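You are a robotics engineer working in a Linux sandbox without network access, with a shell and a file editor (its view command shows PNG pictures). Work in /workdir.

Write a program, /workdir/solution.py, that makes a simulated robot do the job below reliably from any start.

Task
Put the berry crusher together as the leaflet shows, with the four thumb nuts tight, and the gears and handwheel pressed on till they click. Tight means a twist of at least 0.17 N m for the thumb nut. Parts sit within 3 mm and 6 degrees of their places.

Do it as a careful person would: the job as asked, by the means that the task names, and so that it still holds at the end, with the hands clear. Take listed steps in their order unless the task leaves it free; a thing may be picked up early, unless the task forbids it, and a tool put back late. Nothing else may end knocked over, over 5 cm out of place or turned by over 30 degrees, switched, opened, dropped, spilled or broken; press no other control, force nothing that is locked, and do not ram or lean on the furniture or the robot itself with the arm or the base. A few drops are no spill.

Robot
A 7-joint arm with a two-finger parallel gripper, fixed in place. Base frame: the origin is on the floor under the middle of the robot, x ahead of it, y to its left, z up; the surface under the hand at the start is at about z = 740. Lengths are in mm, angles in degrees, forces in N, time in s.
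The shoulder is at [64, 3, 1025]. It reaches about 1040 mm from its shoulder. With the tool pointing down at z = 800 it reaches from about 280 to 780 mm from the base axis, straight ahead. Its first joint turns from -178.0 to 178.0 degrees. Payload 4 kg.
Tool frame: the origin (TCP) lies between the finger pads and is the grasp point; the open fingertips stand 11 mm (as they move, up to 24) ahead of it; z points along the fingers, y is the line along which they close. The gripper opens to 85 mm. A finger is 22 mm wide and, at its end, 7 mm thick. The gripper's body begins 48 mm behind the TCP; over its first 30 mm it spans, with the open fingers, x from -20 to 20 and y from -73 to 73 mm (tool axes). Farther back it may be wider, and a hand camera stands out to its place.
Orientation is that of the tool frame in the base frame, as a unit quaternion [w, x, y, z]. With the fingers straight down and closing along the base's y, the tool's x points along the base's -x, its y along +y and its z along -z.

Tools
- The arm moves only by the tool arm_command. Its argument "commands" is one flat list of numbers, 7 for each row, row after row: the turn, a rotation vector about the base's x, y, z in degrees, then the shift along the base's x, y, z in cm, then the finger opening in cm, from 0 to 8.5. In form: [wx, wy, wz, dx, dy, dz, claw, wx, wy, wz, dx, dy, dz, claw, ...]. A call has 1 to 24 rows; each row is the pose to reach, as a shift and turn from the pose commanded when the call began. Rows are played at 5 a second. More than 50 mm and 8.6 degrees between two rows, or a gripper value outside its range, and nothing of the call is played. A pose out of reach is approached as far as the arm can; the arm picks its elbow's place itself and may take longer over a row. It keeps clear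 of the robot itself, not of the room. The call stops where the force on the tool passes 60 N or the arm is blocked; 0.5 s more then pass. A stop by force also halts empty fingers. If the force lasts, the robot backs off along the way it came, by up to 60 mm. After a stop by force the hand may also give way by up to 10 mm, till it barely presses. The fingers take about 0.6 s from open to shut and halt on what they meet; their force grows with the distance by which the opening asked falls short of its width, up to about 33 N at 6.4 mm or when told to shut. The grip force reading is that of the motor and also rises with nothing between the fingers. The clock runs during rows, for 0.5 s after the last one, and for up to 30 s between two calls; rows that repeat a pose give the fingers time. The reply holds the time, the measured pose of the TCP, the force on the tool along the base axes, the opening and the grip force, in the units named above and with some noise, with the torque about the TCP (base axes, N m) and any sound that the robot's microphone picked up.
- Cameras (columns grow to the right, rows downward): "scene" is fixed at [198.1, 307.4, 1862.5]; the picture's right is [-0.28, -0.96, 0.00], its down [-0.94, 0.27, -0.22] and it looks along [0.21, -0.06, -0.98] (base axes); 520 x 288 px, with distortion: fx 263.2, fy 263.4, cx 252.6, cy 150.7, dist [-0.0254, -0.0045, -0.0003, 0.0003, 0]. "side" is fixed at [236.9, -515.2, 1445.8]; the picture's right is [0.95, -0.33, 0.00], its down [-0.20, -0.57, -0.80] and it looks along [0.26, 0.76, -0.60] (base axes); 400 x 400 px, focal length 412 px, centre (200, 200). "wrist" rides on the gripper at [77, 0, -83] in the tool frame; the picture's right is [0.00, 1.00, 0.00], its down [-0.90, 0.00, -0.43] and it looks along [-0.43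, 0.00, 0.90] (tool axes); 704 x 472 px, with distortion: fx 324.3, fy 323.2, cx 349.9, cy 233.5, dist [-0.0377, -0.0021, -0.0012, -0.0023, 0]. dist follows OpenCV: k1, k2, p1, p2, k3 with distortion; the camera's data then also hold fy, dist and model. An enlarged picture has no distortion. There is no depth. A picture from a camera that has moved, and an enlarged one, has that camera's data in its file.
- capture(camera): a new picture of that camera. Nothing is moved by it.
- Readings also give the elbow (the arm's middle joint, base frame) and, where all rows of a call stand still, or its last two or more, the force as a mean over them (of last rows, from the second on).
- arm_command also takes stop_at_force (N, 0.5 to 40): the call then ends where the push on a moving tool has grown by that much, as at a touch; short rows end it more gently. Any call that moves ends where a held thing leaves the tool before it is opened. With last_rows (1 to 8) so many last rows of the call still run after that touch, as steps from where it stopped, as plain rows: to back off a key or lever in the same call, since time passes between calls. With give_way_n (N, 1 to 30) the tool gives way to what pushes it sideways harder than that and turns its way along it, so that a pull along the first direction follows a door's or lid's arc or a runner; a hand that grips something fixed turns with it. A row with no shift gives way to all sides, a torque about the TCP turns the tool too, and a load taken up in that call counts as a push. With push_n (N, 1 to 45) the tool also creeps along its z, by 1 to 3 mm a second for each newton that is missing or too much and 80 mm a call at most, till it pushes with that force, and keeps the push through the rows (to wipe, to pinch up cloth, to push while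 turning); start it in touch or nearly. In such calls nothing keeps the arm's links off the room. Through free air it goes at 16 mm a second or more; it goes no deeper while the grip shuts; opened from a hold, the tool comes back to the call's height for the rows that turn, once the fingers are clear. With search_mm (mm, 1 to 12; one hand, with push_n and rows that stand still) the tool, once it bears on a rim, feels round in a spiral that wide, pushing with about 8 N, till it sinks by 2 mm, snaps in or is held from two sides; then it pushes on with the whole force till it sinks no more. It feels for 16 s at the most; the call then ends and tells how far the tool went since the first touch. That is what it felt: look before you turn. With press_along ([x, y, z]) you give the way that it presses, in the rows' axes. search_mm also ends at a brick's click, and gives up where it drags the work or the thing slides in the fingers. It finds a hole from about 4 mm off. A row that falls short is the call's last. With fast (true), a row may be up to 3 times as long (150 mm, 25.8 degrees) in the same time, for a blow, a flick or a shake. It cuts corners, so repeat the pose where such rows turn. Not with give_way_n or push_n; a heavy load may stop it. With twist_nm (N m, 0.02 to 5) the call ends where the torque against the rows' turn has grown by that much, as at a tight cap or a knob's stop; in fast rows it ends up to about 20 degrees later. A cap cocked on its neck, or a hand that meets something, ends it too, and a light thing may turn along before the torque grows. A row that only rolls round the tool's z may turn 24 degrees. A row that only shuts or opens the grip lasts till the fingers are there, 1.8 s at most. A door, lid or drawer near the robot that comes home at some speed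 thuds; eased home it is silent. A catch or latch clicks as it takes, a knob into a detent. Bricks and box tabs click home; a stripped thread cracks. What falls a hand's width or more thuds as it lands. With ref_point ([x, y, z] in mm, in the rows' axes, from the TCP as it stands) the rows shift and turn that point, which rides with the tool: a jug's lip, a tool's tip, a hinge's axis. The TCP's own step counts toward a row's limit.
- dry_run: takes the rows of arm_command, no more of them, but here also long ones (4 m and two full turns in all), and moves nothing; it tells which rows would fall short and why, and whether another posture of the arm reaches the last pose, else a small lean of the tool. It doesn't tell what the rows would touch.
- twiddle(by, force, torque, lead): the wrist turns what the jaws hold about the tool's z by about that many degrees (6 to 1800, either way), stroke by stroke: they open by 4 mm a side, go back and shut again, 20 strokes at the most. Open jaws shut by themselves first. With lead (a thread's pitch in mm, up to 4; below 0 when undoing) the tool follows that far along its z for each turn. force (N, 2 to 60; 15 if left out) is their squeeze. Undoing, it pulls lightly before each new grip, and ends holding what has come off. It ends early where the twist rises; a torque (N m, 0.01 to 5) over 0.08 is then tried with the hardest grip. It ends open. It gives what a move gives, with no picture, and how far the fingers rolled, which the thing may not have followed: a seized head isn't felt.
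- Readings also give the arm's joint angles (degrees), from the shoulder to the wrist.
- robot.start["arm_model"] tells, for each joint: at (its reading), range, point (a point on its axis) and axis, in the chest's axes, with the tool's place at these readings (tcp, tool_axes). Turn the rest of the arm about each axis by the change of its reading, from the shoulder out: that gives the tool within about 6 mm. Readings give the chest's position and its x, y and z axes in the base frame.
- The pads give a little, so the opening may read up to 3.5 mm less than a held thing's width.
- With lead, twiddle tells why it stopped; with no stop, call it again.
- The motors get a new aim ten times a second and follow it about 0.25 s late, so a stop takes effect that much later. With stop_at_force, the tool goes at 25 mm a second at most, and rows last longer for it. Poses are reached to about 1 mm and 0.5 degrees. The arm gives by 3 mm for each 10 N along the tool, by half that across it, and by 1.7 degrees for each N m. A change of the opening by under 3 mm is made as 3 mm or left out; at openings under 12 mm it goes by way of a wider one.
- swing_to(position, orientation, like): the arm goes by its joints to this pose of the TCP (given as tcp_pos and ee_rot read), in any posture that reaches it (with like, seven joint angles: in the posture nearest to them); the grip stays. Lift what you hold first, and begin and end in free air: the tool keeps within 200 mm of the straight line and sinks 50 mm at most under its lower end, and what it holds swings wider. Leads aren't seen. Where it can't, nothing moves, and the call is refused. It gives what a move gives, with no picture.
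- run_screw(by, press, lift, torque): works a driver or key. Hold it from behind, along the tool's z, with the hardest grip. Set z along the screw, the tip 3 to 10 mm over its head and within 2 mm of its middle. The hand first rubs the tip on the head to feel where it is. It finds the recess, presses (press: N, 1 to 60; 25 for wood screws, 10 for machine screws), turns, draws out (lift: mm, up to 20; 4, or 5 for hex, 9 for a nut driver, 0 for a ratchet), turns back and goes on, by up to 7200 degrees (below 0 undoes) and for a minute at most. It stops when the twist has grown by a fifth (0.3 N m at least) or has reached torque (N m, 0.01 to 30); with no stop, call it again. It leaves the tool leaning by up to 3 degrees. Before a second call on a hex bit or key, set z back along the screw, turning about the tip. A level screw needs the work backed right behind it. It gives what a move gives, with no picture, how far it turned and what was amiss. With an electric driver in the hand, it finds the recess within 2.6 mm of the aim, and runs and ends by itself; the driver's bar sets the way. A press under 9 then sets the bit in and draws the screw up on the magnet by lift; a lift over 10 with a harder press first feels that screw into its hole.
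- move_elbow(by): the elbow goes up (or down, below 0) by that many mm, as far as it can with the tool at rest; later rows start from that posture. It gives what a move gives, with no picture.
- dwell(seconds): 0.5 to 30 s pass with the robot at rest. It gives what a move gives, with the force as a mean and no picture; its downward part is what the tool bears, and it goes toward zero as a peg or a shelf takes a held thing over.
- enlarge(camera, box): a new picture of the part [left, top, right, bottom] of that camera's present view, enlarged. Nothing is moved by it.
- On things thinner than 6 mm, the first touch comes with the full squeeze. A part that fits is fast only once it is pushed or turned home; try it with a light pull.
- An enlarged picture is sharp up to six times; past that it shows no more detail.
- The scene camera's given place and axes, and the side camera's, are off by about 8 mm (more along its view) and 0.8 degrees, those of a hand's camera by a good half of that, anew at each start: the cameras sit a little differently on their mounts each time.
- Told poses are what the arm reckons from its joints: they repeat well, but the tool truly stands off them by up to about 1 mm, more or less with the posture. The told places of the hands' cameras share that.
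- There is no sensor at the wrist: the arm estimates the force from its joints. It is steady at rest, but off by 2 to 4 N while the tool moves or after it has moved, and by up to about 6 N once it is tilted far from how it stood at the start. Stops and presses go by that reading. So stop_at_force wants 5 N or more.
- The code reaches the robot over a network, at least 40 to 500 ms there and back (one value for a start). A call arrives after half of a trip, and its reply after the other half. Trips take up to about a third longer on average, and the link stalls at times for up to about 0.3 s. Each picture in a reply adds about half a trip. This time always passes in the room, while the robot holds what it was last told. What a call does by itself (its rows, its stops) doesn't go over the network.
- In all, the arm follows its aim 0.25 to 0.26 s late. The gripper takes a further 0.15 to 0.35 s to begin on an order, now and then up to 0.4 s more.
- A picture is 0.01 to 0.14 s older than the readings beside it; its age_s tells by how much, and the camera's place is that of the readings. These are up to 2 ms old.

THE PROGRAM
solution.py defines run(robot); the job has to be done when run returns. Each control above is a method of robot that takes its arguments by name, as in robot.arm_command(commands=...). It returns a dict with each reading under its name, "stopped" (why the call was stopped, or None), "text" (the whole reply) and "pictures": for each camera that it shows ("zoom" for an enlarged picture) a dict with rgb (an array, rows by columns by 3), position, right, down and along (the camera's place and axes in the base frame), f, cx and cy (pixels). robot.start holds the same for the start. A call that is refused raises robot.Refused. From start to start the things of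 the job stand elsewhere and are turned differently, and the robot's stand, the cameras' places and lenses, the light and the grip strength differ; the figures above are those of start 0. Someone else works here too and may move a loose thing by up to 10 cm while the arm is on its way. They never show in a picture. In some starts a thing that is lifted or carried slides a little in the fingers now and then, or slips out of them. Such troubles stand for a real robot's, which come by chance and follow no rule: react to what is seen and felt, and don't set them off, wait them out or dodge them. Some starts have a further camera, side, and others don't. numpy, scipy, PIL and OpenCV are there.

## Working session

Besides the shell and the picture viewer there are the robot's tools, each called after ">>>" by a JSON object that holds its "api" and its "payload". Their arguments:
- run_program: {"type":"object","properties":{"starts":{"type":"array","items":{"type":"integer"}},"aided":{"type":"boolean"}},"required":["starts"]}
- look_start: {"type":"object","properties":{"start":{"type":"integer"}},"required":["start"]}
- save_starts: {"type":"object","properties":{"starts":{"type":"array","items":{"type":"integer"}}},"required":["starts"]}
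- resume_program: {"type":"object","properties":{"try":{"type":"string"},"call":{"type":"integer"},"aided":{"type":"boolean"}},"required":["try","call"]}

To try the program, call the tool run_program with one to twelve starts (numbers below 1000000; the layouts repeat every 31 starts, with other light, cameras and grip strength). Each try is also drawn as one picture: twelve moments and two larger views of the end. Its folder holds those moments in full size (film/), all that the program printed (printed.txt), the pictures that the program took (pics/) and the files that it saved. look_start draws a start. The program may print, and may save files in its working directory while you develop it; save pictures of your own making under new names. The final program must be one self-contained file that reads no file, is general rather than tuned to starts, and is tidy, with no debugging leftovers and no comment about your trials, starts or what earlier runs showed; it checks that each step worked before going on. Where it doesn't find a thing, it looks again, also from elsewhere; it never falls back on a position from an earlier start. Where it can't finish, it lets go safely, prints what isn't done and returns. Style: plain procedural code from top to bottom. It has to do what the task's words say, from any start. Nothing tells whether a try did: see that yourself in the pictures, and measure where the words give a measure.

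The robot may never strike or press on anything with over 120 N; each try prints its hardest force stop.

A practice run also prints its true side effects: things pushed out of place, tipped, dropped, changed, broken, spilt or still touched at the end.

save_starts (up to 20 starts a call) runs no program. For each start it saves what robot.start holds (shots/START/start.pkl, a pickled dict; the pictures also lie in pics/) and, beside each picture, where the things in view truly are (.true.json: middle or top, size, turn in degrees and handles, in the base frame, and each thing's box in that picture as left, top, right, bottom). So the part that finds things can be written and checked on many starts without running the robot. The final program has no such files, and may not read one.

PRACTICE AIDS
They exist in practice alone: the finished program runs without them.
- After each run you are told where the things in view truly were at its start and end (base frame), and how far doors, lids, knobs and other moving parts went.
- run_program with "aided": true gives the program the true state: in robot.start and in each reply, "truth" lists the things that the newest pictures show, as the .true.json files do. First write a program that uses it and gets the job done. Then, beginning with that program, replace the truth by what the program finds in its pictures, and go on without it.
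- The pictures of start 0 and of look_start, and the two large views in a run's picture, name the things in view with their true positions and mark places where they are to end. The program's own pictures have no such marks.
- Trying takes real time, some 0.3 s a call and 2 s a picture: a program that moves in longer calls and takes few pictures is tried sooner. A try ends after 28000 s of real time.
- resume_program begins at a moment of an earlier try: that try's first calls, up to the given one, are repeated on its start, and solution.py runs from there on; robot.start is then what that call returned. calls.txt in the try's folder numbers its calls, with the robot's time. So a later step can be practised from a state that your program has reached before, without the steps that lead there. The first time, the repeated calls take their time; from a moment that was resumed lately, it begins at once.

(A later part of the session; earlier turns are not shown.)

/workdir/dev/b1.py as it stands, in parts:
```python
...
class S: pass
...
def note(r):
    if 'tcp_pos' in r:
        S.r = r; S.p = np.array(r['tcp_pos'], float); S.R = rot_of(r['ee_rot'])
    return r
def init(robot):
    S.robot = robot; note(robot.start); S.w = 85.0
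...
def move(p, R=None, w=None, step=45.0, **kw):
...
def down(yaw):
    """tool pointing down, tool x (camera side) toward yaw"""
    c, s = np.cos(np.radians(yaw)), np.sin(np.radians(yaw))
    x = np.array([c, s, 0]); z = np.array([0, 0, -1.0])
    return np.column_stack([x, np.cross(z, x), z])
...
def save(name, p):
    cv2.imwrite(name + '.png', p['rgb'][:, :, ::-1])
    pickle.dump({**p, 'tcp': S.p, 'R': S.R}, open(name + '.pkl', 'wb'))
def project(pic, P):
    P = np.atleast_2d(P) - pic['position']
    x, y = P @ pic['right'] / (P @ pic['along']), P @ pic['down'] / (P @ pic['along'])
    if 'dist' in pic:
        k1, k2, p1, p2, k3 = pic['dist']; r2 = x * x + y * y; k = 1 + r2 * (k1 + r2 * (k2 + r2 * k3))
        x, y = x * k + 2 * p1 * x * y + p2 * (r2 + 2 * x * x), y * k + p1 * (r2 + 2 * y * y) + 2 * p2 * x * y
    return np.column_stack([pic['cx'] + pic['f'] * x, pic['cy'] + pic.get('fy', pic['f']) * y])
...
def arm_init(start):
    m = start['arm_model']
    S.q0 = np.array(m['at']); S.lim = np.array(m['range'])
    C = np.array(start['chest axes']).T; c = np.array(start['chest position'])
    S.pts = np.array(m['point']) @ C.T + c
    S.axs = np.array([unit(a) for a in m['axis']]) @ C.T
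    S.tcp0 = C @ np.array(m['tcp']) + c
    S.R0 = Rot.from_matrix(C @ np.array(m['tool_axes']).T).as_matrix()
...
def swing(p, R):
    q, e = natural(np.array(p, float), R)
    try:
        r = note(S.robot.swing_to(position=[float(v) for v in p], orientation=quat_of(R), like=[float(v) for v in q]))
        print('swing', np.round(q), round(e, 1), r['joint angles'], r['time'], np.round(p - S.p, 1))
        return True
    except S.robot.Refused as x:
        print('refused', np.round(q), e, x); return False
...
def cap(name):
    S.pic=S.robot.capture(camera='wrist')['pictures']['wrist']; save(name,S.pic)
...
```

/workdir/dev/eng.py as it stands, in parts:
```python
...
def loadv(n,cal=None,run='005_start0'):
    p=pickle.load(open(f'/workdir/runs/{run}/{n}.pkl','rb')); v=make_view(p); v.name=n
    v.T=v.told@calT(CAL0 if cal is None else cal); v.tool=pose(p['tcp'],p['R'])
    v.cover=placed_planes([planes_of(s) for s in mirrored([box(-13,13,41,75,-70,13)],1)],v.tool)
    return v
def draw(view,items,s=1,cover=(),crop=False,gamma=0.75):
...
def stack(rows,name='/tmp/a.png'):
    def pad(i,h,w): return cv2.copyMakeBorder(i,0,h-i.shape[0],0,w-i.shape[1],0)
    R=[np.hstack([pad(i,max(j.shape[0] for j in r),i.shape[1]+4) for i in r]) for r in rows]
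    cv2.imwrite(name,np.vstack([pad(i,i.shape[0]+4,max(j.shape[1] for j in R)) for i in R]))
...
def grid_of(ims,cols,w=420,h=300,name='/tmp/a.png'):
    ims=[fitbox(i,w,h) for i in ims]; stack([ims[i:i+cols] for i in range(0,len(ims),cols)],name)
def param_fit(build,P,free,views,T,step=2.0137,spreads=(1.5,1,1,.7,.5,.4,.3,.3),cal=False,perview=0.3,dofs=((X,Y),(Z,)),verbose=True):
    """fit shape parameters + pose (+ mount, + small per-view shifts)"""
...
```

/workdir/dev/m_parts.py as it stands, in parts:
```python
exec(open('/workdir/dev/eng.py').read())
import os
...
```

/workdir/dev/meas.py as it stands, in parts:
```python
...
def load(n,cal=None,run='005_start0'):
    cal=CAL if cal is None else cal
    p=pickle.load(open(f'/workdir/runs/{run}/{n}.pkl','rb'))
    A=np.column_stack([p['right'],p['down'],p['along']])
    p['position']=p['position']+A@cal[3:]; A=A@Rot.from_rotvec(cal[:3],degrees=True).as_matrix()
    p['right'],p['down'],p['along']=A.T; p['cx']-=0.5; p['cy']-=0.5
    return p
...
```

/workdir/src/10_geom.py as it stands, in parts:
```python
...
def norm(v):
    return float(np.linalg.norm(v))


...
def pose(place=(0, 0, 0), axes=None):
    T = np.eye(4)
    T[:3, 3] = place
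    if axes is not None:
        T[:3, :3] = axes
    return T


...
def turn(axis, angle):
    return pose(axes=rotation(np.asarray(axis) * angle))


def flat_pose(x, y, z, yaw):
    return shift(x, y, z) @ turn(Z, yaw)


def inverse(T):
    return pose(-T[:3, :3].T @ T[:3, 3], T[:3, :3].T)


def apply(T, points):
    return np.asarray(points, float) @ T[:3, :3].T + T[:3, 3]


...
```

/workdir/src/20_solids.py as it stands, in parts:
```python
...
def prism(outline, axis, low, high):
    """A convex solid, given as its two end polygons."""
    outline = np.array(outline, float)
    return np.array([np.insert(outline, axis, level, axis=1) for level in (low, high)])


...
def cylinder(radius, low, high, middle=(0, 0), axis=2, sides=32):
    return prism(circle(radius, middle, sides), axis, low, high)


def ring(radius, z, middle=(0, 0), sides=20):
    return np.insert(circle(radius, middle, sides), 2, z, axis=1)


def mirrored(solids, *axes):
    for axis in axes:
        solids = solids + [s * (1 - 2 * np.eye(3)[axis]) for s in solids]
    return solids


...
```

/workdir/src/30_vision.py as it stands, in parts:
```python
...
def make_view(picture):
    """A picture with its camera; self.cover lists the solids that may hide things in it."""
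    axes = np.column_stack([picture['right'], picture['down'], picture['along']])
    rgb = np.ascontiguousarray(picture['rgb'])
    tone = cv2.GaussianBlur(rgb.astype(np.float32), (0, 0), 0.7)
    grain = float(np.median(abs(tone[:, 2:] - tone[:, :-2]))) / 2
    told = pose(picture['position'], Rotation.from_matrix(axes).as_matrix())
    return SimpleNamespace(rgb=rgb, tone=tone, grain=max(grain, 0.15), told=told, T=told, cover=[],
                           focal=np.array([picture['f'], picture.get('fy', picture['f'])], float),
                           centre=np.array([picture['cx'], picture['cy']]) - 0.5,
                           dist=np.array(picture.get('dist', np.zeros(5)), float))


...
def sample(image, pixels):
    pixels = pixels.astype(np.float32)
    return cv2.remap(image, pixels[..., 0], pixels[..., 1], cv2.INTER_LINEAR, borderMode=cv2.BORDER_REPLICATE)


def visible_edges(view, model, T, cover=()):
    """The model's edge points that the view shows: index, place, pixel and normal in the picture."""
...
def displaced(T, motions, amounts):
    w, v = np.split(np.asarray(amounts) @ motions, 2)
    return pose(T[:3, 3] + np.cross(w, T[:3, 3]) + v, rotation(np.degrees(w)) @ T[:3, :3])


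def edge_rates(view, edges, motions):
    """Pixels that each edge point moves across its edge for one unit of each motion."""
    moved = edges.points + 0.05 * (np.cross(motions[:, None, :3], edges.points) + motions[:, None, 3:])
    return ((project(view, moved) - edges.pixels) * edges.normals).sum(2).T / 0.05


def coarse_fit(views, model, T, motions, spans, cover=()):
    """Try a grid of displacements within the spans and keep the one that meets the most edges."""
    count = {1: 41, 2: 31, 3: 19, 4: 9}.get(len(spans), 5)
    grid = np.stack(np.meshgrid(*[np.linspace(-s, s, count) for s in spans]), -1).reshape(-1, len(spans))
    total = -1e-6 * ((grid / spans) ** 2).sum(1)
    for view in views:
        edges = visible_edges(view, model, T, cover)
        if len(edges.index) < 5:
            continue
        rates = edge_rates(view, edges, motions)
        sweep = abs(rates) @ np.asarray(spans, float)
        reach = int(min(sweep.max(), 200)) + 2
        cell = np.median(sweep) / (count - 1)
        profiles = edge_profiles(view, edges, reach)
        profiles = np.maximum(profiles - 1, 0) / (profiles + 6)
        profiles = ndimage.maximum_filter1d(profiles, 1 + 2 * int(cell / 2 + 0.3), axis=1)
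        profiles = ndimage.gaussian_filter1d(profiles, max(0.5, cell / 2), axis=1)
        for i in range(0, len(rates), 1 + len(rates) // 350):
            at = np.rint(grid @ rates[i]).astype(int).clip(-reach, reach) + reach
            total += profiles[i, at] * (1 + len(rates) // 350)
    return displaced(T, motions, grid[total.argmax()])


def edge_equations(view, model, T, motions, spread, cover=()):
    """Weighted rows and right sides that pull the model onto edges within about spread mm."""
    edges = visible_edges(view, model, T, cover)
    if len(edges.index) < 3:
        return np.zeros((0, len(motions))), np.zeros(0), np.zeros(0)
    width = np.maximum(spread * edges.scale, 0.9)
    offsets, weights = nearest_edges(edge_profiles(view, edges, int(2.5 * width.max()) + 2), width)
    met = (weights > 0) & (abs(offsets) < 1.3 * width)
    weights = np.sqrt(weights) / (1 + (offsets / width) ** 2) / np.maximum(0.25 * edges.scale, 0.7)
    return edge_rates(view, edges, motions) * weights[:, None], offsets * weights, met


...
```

View /tmp/a.png

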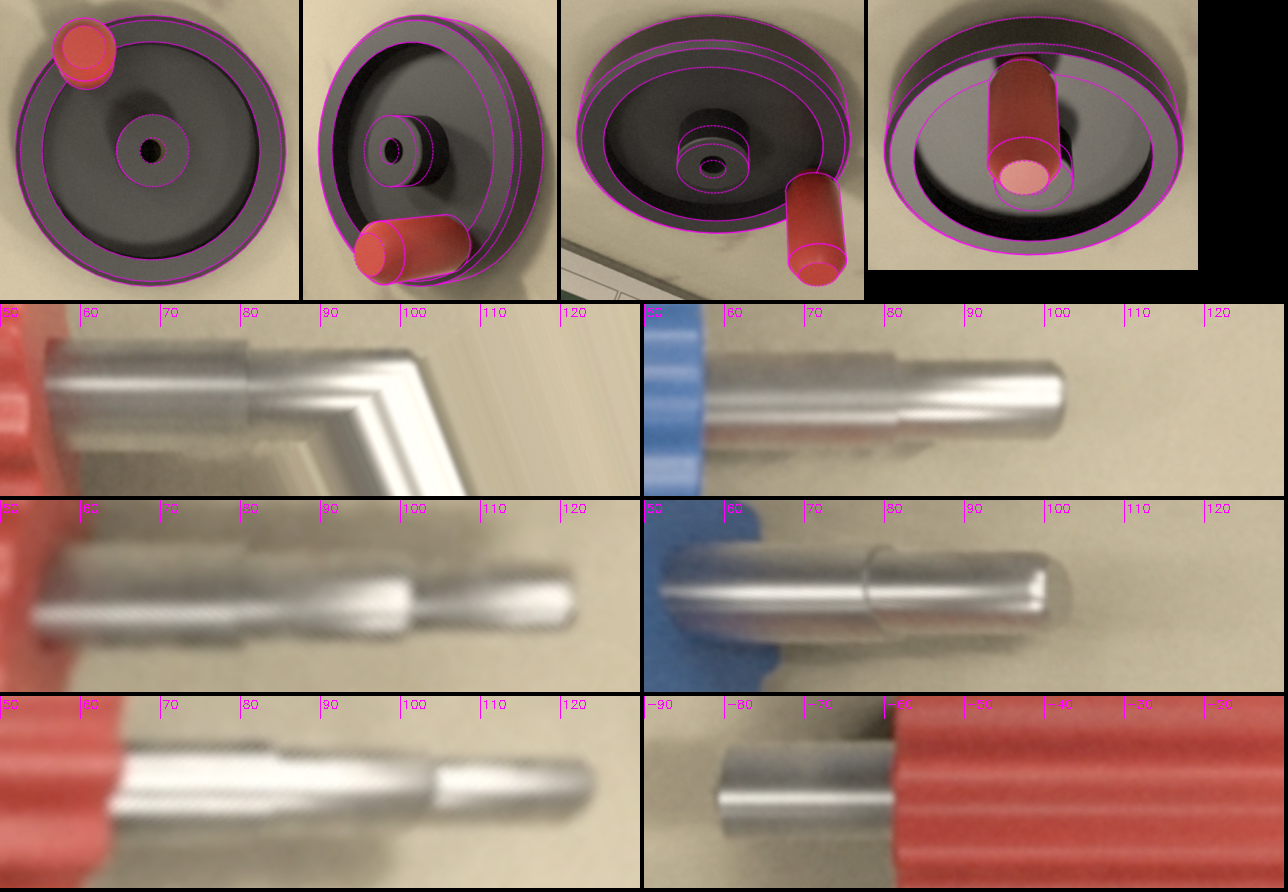

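```bash
cd /workdir
cat dev/b1.py > solution.py; cat >> solution.py <<'E'
def run(robot):
    init(robot); arm_init(robot.start)
    S.pic=robot.start['pictures']['side']; sd=S.pic
    P=np.array([470,-20,1000.]); v=P-sd['position']; az=np.degrees(np.arctan2(v[1],v[0]))
    log=open('log.txt','w')
    def shot(n):
        uv=project(sd,S.p-S.R[:,2]*70)[0]
        save(n,robot.enlarge(camera='side',box=[int(uv[0]-85),int(uv[1]-85),int(uv[0]+85),int(uv[1]+85)])['pictures']['zoom'])
    tilt=Rot.from_rotvec(np.array([-np.sin(np.radians(az)),np.cos(np.radians(az)),0])*35,degrees=True).as_matrix()
    swing(P,tilt@down(az))
    for w in (85,55,40,24,12,0):
        r=move(S.p,None,w); r=note(robot.dwell(seconds=1)); print(w,r['width'],r['grasp_force'],r['time'],file=log)
        cap(f'w{w}'); 
        if w in(85,24,0): shot(f'y{w}')
    move(P,tilt@down(az-90),24); shot('x24')
    move(P,down(0),40); move([520,100,900.],down(0))
    for d in ([.03,0,0],[.03,0,0],[.03,0,0],[-.03,0,0],[-.03,0,0],[0,.05,0],[0,-.05,0],[0,0,-.05],[0,0,.05],[0,0,-3],[0,0,0],[0,0,3],[0,0,0],[3,0,0],[-3,0,0],[0,3,0],[0,-3,0]):
        p=S.p; r=note(robot.arm_command(commands=[0,0,0]+d+[4])); a=S.p; f=r['contact_force']; t=r['time']
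        r=note(robot.dwell(seconds=0.5)); print(d,np.round(a-p,1),np.round(S.p-p,1),S.p,r['ee_rot'],f,r['contact_force'],t,r['time'],file=log)
    print(r['text'],file=log)
    log.close()
E
```

```text
(no output)
```

>>> {"api": "run_program", "payload": {"starts": [0]}}

```text
start 0: the program ran to its end; ended at 61 s after 60 calls; force stops 0; side effects: none; picture: runs/006_start0/film.png
truly, at the start (base frame, mm): juice pan middle [533.0, 604.0, 760.0], turned -42.0 degrees; bronze bearing middle [369.0, 552.0, 753.0], turned 73.0 degrees; bronze bearing middle [358.0, 471.0, 753.0], turned -113.0 degrees; bronze bearing middle [302.0, 331.0, 753.0], turned 164.0 degrees; bronze bearing middle [246.0, 504.0, 753.0], turned 152.0 degrees; splash guard middle [114.0, 387.0, 764.0], turned -16.0 degrees; clamp bar middle [410.0, 116.0, 751.0], turned 47.0 degrees; splash guard middle [127.0, 431.0, 764.0], turned -16.0 degrees; clamp bar middle [438.0, 180.0, 751.0], turned -125.0 degrees; red roller middle [580.0, 13.0, 759.0], turned 34.0 degrees; blue roller middle [614.0, 126.0, 759.0], turned 40.0 degrees; hopper middle [335.0, 693.0, 784.0], turned -117.0 degrees; thumb nut middle [467.0, 21.0, 750.0], turned 47.0 degrees; thumb nut middle [288.0, 214.0, 750.0], turned 48.0 degrees; thumb nut middle [694.0, -99.0, 750.0], turned -7.0 degrees; thumb nut middle [558.0, -82.0, 750.0], turned -92.0 degrees
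truly, at the end (base frame, mm): juice pan middle [533.0, 604.0, 760.0], turned -42.0 degrees; bronze bearing middle [369.0, 552.0, 753.0], turned 73.0 degrees; bronze bearing middle [358.0, 471.0, 753.0], turned -113.0 degrees; bronze bearing middle [302.0, 331.0, 753.0], turned 164.0 degrees; bronze bearing middle [246.0, 504.0, 753.0], turned 152.0 degrees; splash guard middle [114.0, 387.0, 764.0], turned -16.0 degrees; clamp bar middle [410.0, 116.0, 751.0], turned 47.0 degrees; splash guard middle [127.0, 431.0, 764.0], turned -16.0 degrees; clamp bar middle [438.0, 180.0, 751.0], turned -125.0 degrees; red roller middle [580.0, 13.0, 759.0], turned 34.0 degrees; blue roller middle [614.0, 126.0, 759.0], turned 40.0 degrees; hopper middle [335.0, 693.0, 784.0], turned -117.0 degrees; thumb nut middle [467.0, 21.0, 750.0], turned 47.0 degrees; thumb nut middle [288.0, 214.0, 750.0], turned 48.0 degrees; thumb nut middle [694.0, -99.0, 750.0], turned -7.0 degrees; thumb nut middle [558.0, -82.0, 750.0], turned -92.0 degrees
swing [16. 31. -0. 83. 26. 90. 43.] 0.0 [16.4, 31.5, 0.4, 83.2, 25.6, 90.1, 43.0] 5.9 [0.1 0.4 0.7]
```

```bash
cd /workdir; cat runs/006_start0/log.txt; cat > dev/m_grip.py <<'E'
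exec(open('/workdir/dev/eng.py').read())
def rg(v,T,ur,vr,s=3,grid=20):
    u=np.arange(*ur,1/s); w=np.arange(*vr,1/s)
    P=apply(T,np.stack(np.broadcast_arrays(u[None],w[:,None],0),-1))
    im=(255*(sample(v.rgb,project(v,P))[:,:,::-1]/255)**.45).astype(np.uint8); g=im.copy()
    for a in range(ur[0],ur[1],grid): x=int((a-ur[0])*s); cv2.line(g,(x,0),(x,999),(255,0,255)); cv2.putText(im,str(a),(x+2,12),0,.35,(0,255,255))
    for a in range(vr[0],vr[1],grid): x=int((a-vr[0])*s); cv2.line(g,(0,x),(999,x),(255,0,255)); cv2.putText(im,str(a),(2,x-2),0,.35,(0,255,255))
    return cv2.addWeighted(im,.75,g,.25,0)
ims=[]
for n in('y85','y24','x24'):
    v=loadv(n,np.zeros(6),'006_start0')
    A=np.column_stack([Y,Z,X]) if n[0]=='y' else np.column_stack([X,Z,-Y])
    ims.append(rg(v,v.tool@pose(axes=A),(-100,100) if n[0]=='y' else (-80,140),(-220,40),2.6))
stack([ims])
E
python3 dev/m_grip.py
```

```text
85 85.3 0.1 8.2
55 55.1 0.0 11.3
40 40.3 0.1 14.2
24 24.4 0.1 17.0
12 12.5 0.0 20.0
0 0.0 23.9 22.8
[0.03, 0, 0] [-0.7 -1.2  0.7] [-0.6 -1.2  0.8] [519.3 100.  900. ] [-0.001, 1.0, -0.003, -0.001] [-0.6, -0.1, -0.3] [-0.6, -0.2, -0.2] 30.1 31.1
[0.03, 0, 0] [ 0.9 -0.2 -0.1] [ 0.8 -0.1  0. ] [520.1  99.9 900. ] [-0.001, 1.0, -0.003, -0.001] [-1.4, -0.8, -0.8] [-1.4, -0.8, -0.8] 31.9 32.9
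[0.03, 0, 0] [0. 0. 0.] [ 0.   0.  -0.1] [520.1  99.9 899.9] [-0.001, 1.0, -0.003, -0.001] [-1.3, -0.8, -1.0] [-1.4, -0.7, -0.9] 33.7 34.8
[-0.03, 0, 0] [0. 0. 0.] [0. 0. 0.] [520.1  99.9 899.9] [-0.001, 1.0, -0.003, -0.001] [-1.3, -0.7, -0.9] [-1.5, -0.7, -0.8] 35.5 36.6
[-0.03, 0, 0] [0. 0. 0.] [0. 0. 0.] [520.1  99.9 899.9] [-0.001, 1.0, -0.003, -0.001] [-1.4, -0.7, -0.7] [-1.3, -0.9, -1.0] 37.4 38.4
[0, 0.05, 0] [-0.6  1.4  0.1] [-0.5  1.2  0.2] [519.6 101.1 900.1] [-0.001, 1.0, -0.003, -0.001] [-1.2, -0.1, 0.2] [-1.1, 0.0, 0.4] 39.2 40.3
[0, -0.05, 0] [-0.4 -1.  -0.1] [-0.3 -0.8  0. ] [519.3 100.3 900.1] [-0.001, 1.0, -0.003, -0.001] [-1.0, 0.5, -0.4] [-1.1, 0.5, -0.5] 41.1 42.1
[0, 0, -0.05] [-0.1  0.  -0.1] [ 0.  -0.1 -0.1] [519.3 100.2 900. ] [-0.001, 1.0, -0.003, -0.001] [-1.1, 0.6, -0.5] [-0.9, 0.4, -0.5] 42.9 44.0
[0, 0, 0.05] [0.  0.1 0. ] [-0.1  0.1  0. ] [519.2 100.3 900. ] [-0.001, 1.0, -0.003, -0.001] [-1.0, 0.4, -0.5] [-1.1, 0.4, -0.4] 44.7 45.8
[0, 0, -3] [  0.   -0.2 -30.3] [  0.2  -0.1 -29.9] [519.4 100.2 870.1] [-0.001, 1.0, -0.003, -0.001] [-1.1, -0.4, 0.7] [-0.8, -0.4, 0.9] 46.7 47.8
[0, 0, 0] [0. 0. 0.] [ 0.   0.  -0.1] [519.4 100.2 870. ] [-0.001, 1.0, -0.003, -0.001] [-0.9, -0.4, 1.0] [-1.0, -0.5, 0.7] 48.5 49.6
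[0, 0, 3] [ 0.9  0.1 30.7] [ 0.6  0.3 30.1] [520.  100.5 900.1] [-0.001, 1.0, -0.003, -0.001] [-1.3, -1.1, 0.3] [-1.8, -1.3, -0.2] 50.4 51.5
[0, 0, 0] [0.  0.  0.1] [0.  0.  0.1] [520.  100.5 900.2] [-0.001, 1.0, -0.003, -0.001] [-1.5, -1.3, -0.3] [-1.7, -1.4, -0.5] 52.2 53.3
[3, 0, 0] [29.6 -0.7 -0.4] [29.4 -0.9 -0.2] [549.4  99.6 900. ] [-0.001, 1.0, -0.003, -0.001] [-1.0, 0.2, 0.0] [-2.0, 0.3, 0.5] 54.1 55.1
[-3, 0, 0] [-30.3   0.5   0. ] [-29.9   0.6   0.1] [519.5 100.2 900.1] [-0.001, 1.0, -0.003, -0.001] [-0.7, -1.0, -1.3] [-0.8, -1.2, -0.7] 55.9 57.0
[0, 3, 0] [ 0.  29.4  0.4] [ 0.  29.5  0.3] [519.5 129.7 900.4] [-0.001, 1.0, -0.003, -0.001] [-1.6, -1.3, 0.4] [-1.0, -1.2, 0.1] 57.7 58.8
[0, -3, 0] [  0.5 -29.9  -0.4] [  0.5 -29.7  -0.3] [520.  100.  900.1] [-0.001, 1.0, -0.003, -0.001] [-1.4, -0.6, 0.2] [-1.0, -0.6, -0.1] 59.6 60.6
time: 60.6
tcp_pos: [520.0, 100.0, 900.1]
ee_rot: [-0.001, 1.0, -0.003, -0.001]
contact_force: [-1.0, -0.6, -0.1]
mean force: [-1.09, -0.45, -0.18]
moment: [0.2, 0.02, -0.1]
width: 40.0
grasp_force: 0.0
joint angles: [17.4, 30.2, 8.1, 94.6, -5.0, 55.6, -8.0]
elbow: [264.9, 58.1, 1388.0]
chest position: [0.0, -0.2, 1024.9]
chest axes: [[1.0, 0.0, 0.0], [0.0, 1.0, 0.0], [0.0, 0.0, 1.0]]
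```

View /tmp/a.png

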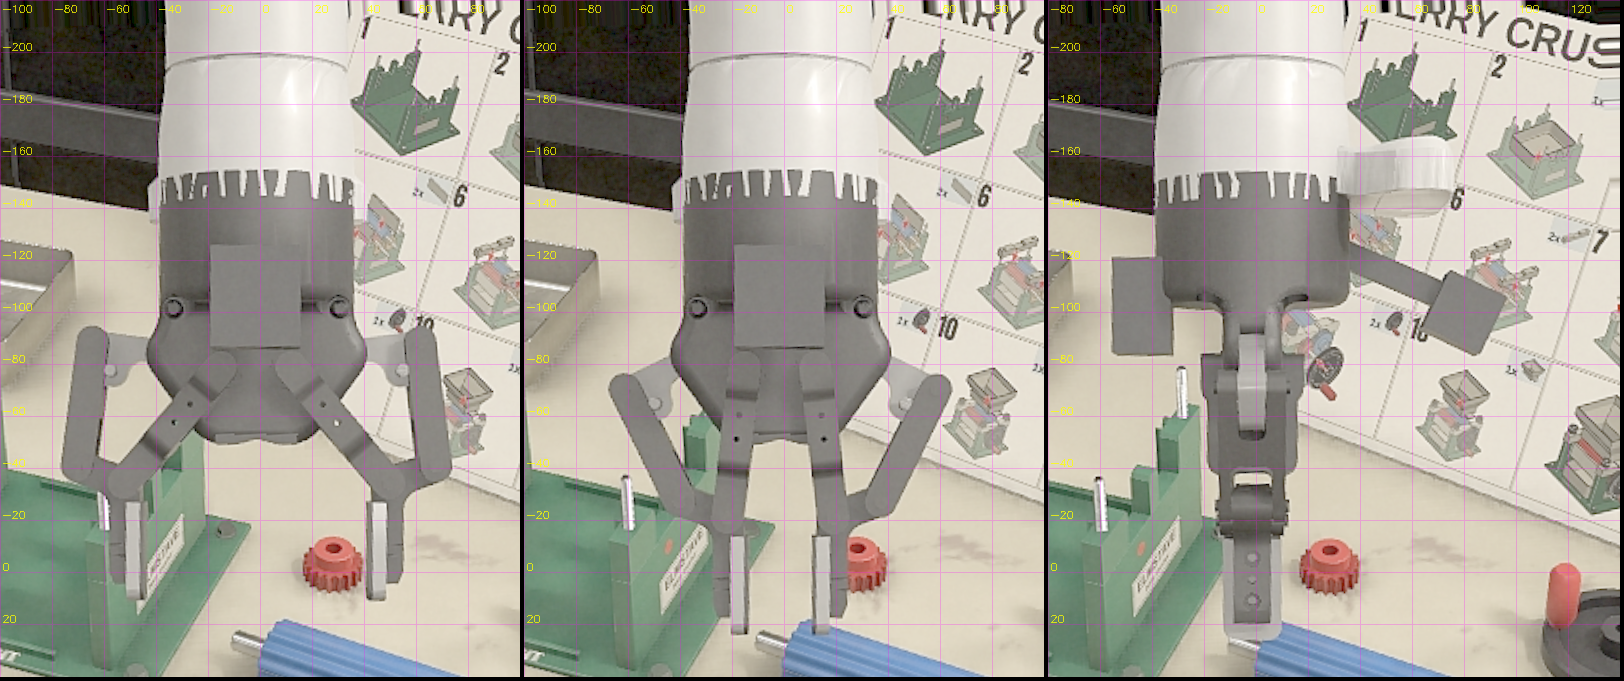

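```bash
cd /workdir; cat > dev/m_tip.py <<'E'
exec(open('/workdir/dev/eng.py').read())
ims=[]
for w,wr in((85,85.3),(55,55.1),(40,40.3),(24,24.4),(12,12.5)):
    v=loadv(f'w{w}',None,'006_start0'); v.cover=[]
    def build(tip,y0,t,hx): return mirrored([box(-hx,hx,y0,y0+t,tip-37,tip)],1),[]
    t0=-32.5+np.sqrt(57.15**2-(w/2-4.9)**2)
    P,T,m,off=param_fit(build,dict(tip=t0,y0=wr/2,t=6.5,hx=11),['tip','y0','t'],[v],v.tool,step=1.0137,dofs=((Y,),()),perview=0.01,verbose=False)
    print(w,round(t0,1),{k:round(a,2) for k,a in P.items()},(inverse(v.tool)@T)[:3,3])
    ims.append(draw(v,[(m,T)],2,crop=True,gamma=.5))
grid_of([ims[1],ims[3]],2,700,420)
print(inverse(v.tool)@v.told)
for s in range(6):
    d=pickle.load(open(f'/workdir/shots/{s}/start.pkl','rb')); q=d['ee_rot']; T=pose(d['tcp_pos'],Rotation.from_quat(q[1:]+q[:1]).as_matrix()); v=make_view(d['pictures']['wrist']); M=inverse(T)@v.told
    print(M[:3,3],M[:3,2],v.focal,v.centre,v.dist,v.rgb.shape,round(v.grain,2),d['pictures']['scene']['rgb'].shape)
E
python3 dev/m_tip.py
```

```text
85 10.5 {'tip': np.float64(10.09), 'y0': 42.62, 't': 6.51, 'hx': 11} [ 0.   -0.07  0.  ]
55 20.0 {'tip': np.float64(19.06), 'y0': 27.64, 't': 6.55, 'hx': 11} [ 0.   -0.08  0.  ]
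40 22.6 {'tip': np.float64(21.55), 'y0': 20.17, 't': 6.59, 'hx': 11} [ 0. -0. -0.]
24 24.2 {'tip': np.float64(22.94), 'y0': 12.17, 't': 6.59, 'hx': 11} [ 0.  -0.1  0. ]
12 24.6 {'tip': np.float64(23.18), 'y0': 6.18, 't': 6.6, 'hx': 11} [ 0.   -0.11  0.  ]
[[ -0.    -0.9   -0.43  76.62]
 [  1.    -0.    -0.    -0.28]
 [  0.    -0.43   0.9  -83.55]
 [  0.     0.     0.     1.  ]]
[ 76.97  -0.1  -83.15] [-0.43  0.    0.9 ] [324.3 323.2] [349.4 233. ] [-0.04 -0.   -0.   -0.    0.  ] (472, 704, 3) 0.86 (288, 520, 3)
[ 76.77  -0.15 -83.35] [-0.43  0.    0.9 ] [324.3 323.2] [349.4 233. ] [-0.04 -0.   -0.   -0.    0.  ] (472, 704, 3) 0.66 (288, 520, 3)
[ 77.5   0.  -82.9] [-0.43  0.    0.9 ] [324.3 323.2] [349.4 233. ] [-0.04 -0.   -0.   -0.    0.  ] (472, 704, 3) 0.66 (288, 520, 3)
[ 79.8   0.1 -82. ] [-0.43  0.    0.9 ] [324.3 323.2] [349.4 233. ] [-0.04 -0.   -0.   -0.    0.  ] (472, 704, 3) 0.78 (288, 520, 3)
[ 77.1  -0.1 -83.3] [-0.43  0.    0.9 ] [324.3 323.2] [349.4 233. ] [-0.04 -0.   -0.   -0.    0.  ] (472, 704, 3) 1.0 (288, 520, 3)
[ 76.9  -0.1 -83.3] [-0.43  0.    0.9 ] [324.3 323.2] [349.4 233. ] [-0.04 -0.   -0.   -0.    0.  ] (472, 704, 3) 0.91 (288, 520, 3)
```

View /tmp/a.png

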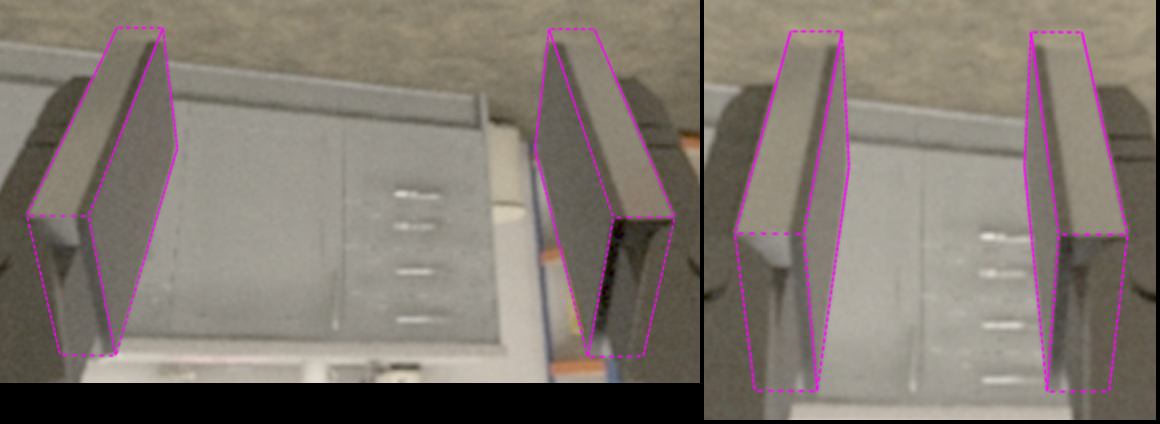

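```bash
cd /workdir
python3 - <<'E'
s=open('/workdir/src/30_vision.py').read()
a=s.index('def coarse_fit'); b=s.index('def edge_equations')
s=s[:a]+'''def edge_channels(tone, grain):
    """Edge strength from 0 to 1 at each pixel, for each of eight directions of the edge's normal."""
    gx, gy = (cv2.Sobel(tone, cv2.CV_32F, *order, scale=1 / 8) for order in ((1, 0), (0, 1)))
    xx, xy, yy = (cv2.GaussianBlur((a * b).sum(2), (0, 0), 0.8) for a, b in ((gx, gx), (gx, gy), (gy, gy)))
    sharp = np.sqrt((xx - yy) ** 2 + 4 * xy ** 2)
    strength = np.maximum(np.sqrt(sharp) / grain - 1.5, 0)
    strength /= strength + 6
    cos, sin = (xx - yy) / (sharp + 1e-6), 2 * xy / (sharp + 1e-6)
    return [strength * np.maximum(cos * float(np.cos(a)) + sin * float(np.sin(a)), 0) ** 2
            for a in np.arange(8) * np.pi / 4]


def channel_of(normals):
    return np.rint(np.arctan2(normals[..., 1], normals[..., 0]) / np.pi * 8).astype(int) % 8


def widened_channels(view, radius):
    if not view.channels:
        view.channels[0] = np.array(edge_channels(view.tone, view.grain))
    if radius not in view.channels:
        disc = cv2.getStructuringElement(cv2.MORPH_ELLIPSE, (radius | 1, radius | 1))
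        view.channels[radius] = np.array([cv2.GaussianBlur(cv2.dilate(c, disc), (0, 0), radius / 2)
                                          for c in view.channels[0]])
    return view.channels[radius]


def coarse_fit(views, model, T, motions, spans, cover=()):
    """Try a grid of displacements within the spans; gives the pose that meets the most edges, and its score."""
    count = {1: 41, 2: 25, 3: 15, 4: 9}.get(len(spans), 5)
    grid = np.stack(np.meshgrid(*[np.linspace(-s, s, count) for s in spans]), -1).reshape(-1, len(spans))
    total, used = -1e-4 * ((grid / spans) ** 2).sum(1), 5
    for view in views:
        edges = visible_edges(view, model, T, cover)
        if len(edges.index) < 5:
            continue
        rates = pixel_rates(view, edges, motions)
        cell = np.median((np.linalg.norm(rates, axis=2).T * spans).max(1)) / (count - 1)
        maps = widened_channels(view, int(np.clip(round(cell), 1, 12)))
        stride = 1 + len(edges.index) // 250
        channels = channel_of(edges.normals)
        for i in range(0, len(channels), stride):
            u, v = np.rint(edges.pixels[i] + grid @ rates[:, i]).astype(int).T
            total += maps[channels[i], v.clip(0, maps.shape[1] - 1), u.clip(0, maps.shape[2] - 1)] * stride
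        used += len(channels)
    return displaced(T, motions, grid[total.argmax()]), total.max() / used


'''+s[b:]
a=s.index('def edge_rates'); b=s.index('def edge_channels')
s=s[:a]+'''def pixel_rates(view, edges, motions):
    """How far each edge point moves in the picture for one unit of each motion."""
    moved = edges.points + 0.05 * (np.cross(motions[:, None, :3], edges.points) + motions[:, None, 3:])
    return (project(view, moved) - edges.pixels) / 0.05


def edge_rates(view, edges, motions):
    return (pixel_rates(view, edges, motions) * edges.normals).sum(2).T


'''+s[b:]
s=s.replace("told=told, T=told, cover=[],","told=told, T=told, cover=[], channels={},")
open('/workdir/src/30_vision.py','w').write(s)
E
cat > dev/m_gear.py <<'E'
exec(open('/workdir/dev/eng.py').read())
for n,c,r,k in(('rgear',(643.95,246.46),18.25,(0,2,4)),('bgear',(756.23,-17.52),27,range(6))):
    v=loadv(n+'0'); a=np.arange(720)*np.pi/360
    p=np.c_[c[0]+(r-1.2)*np.cos(a),c[1]+(r-1.2)*np.sin(a),np.full(720,752)]
    s=sample(v.tone,project(v,p)[None])[0]; s=s[:,0]-s[:,2]-s[:,1]*(n=='rgear'); F=np.fft.rfft(s); N=abs(F[8:40]).argmax()+8; ph=-np.degrees(np.angle(F[N]*(1 if n=='rgear' else -1)))/N; print(N,ph)
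    def build(r,r0,w0,w1):
        return [cylinder(r0,0,12,sides=2*N),cylinder(12,12,20.4)]+[apply(turn(Z,360*i/N),prism([(r0-.3,-w0),(r,-w1),(r,w1),(r0-.3,w0)],2,0,12)) for i in range(N)],[ring(5.25,20.4)]
    V=[loadv(f'{n}{i}') for i in k]
    P,T,m,_=param_fit(build,dict(r=r,r0=r-2.7,w0=1.7,w1=.9),['r','r0','w0','w1'],V,flat_pose(*c,740,ph),step=1.0137,spreads=(.6,.5,.4,.3,.2,.2))
E
python3 dev/m_gear.py
```

```text
18 -3.574737972683377
{'r': 18.24, 'r0': 15.69, 'w0': 1.72, 'w1': 0.92}
pose [643.89 246.58 740.  ] -3.79 met [0.94 0.96 0.97] cal [0. 0. 0. 0. 0. 0.] off sd [0.   0.01 0.   0.11 0.02 0.01]
27 -1.2216559516059027
{'r': 26.83, 'r0': 24.28, 'w0': 1.78, 'w1': 0.91}
pose [756.2  -17.48 740.  ] -1.24 met [0.96 0.93 0.95 0.95 0.96 0.94] cal [0. 0. 0. 0. 0. 0.] off sd [0.03 0.01 0.01 0.13 0.3  0.05]
```

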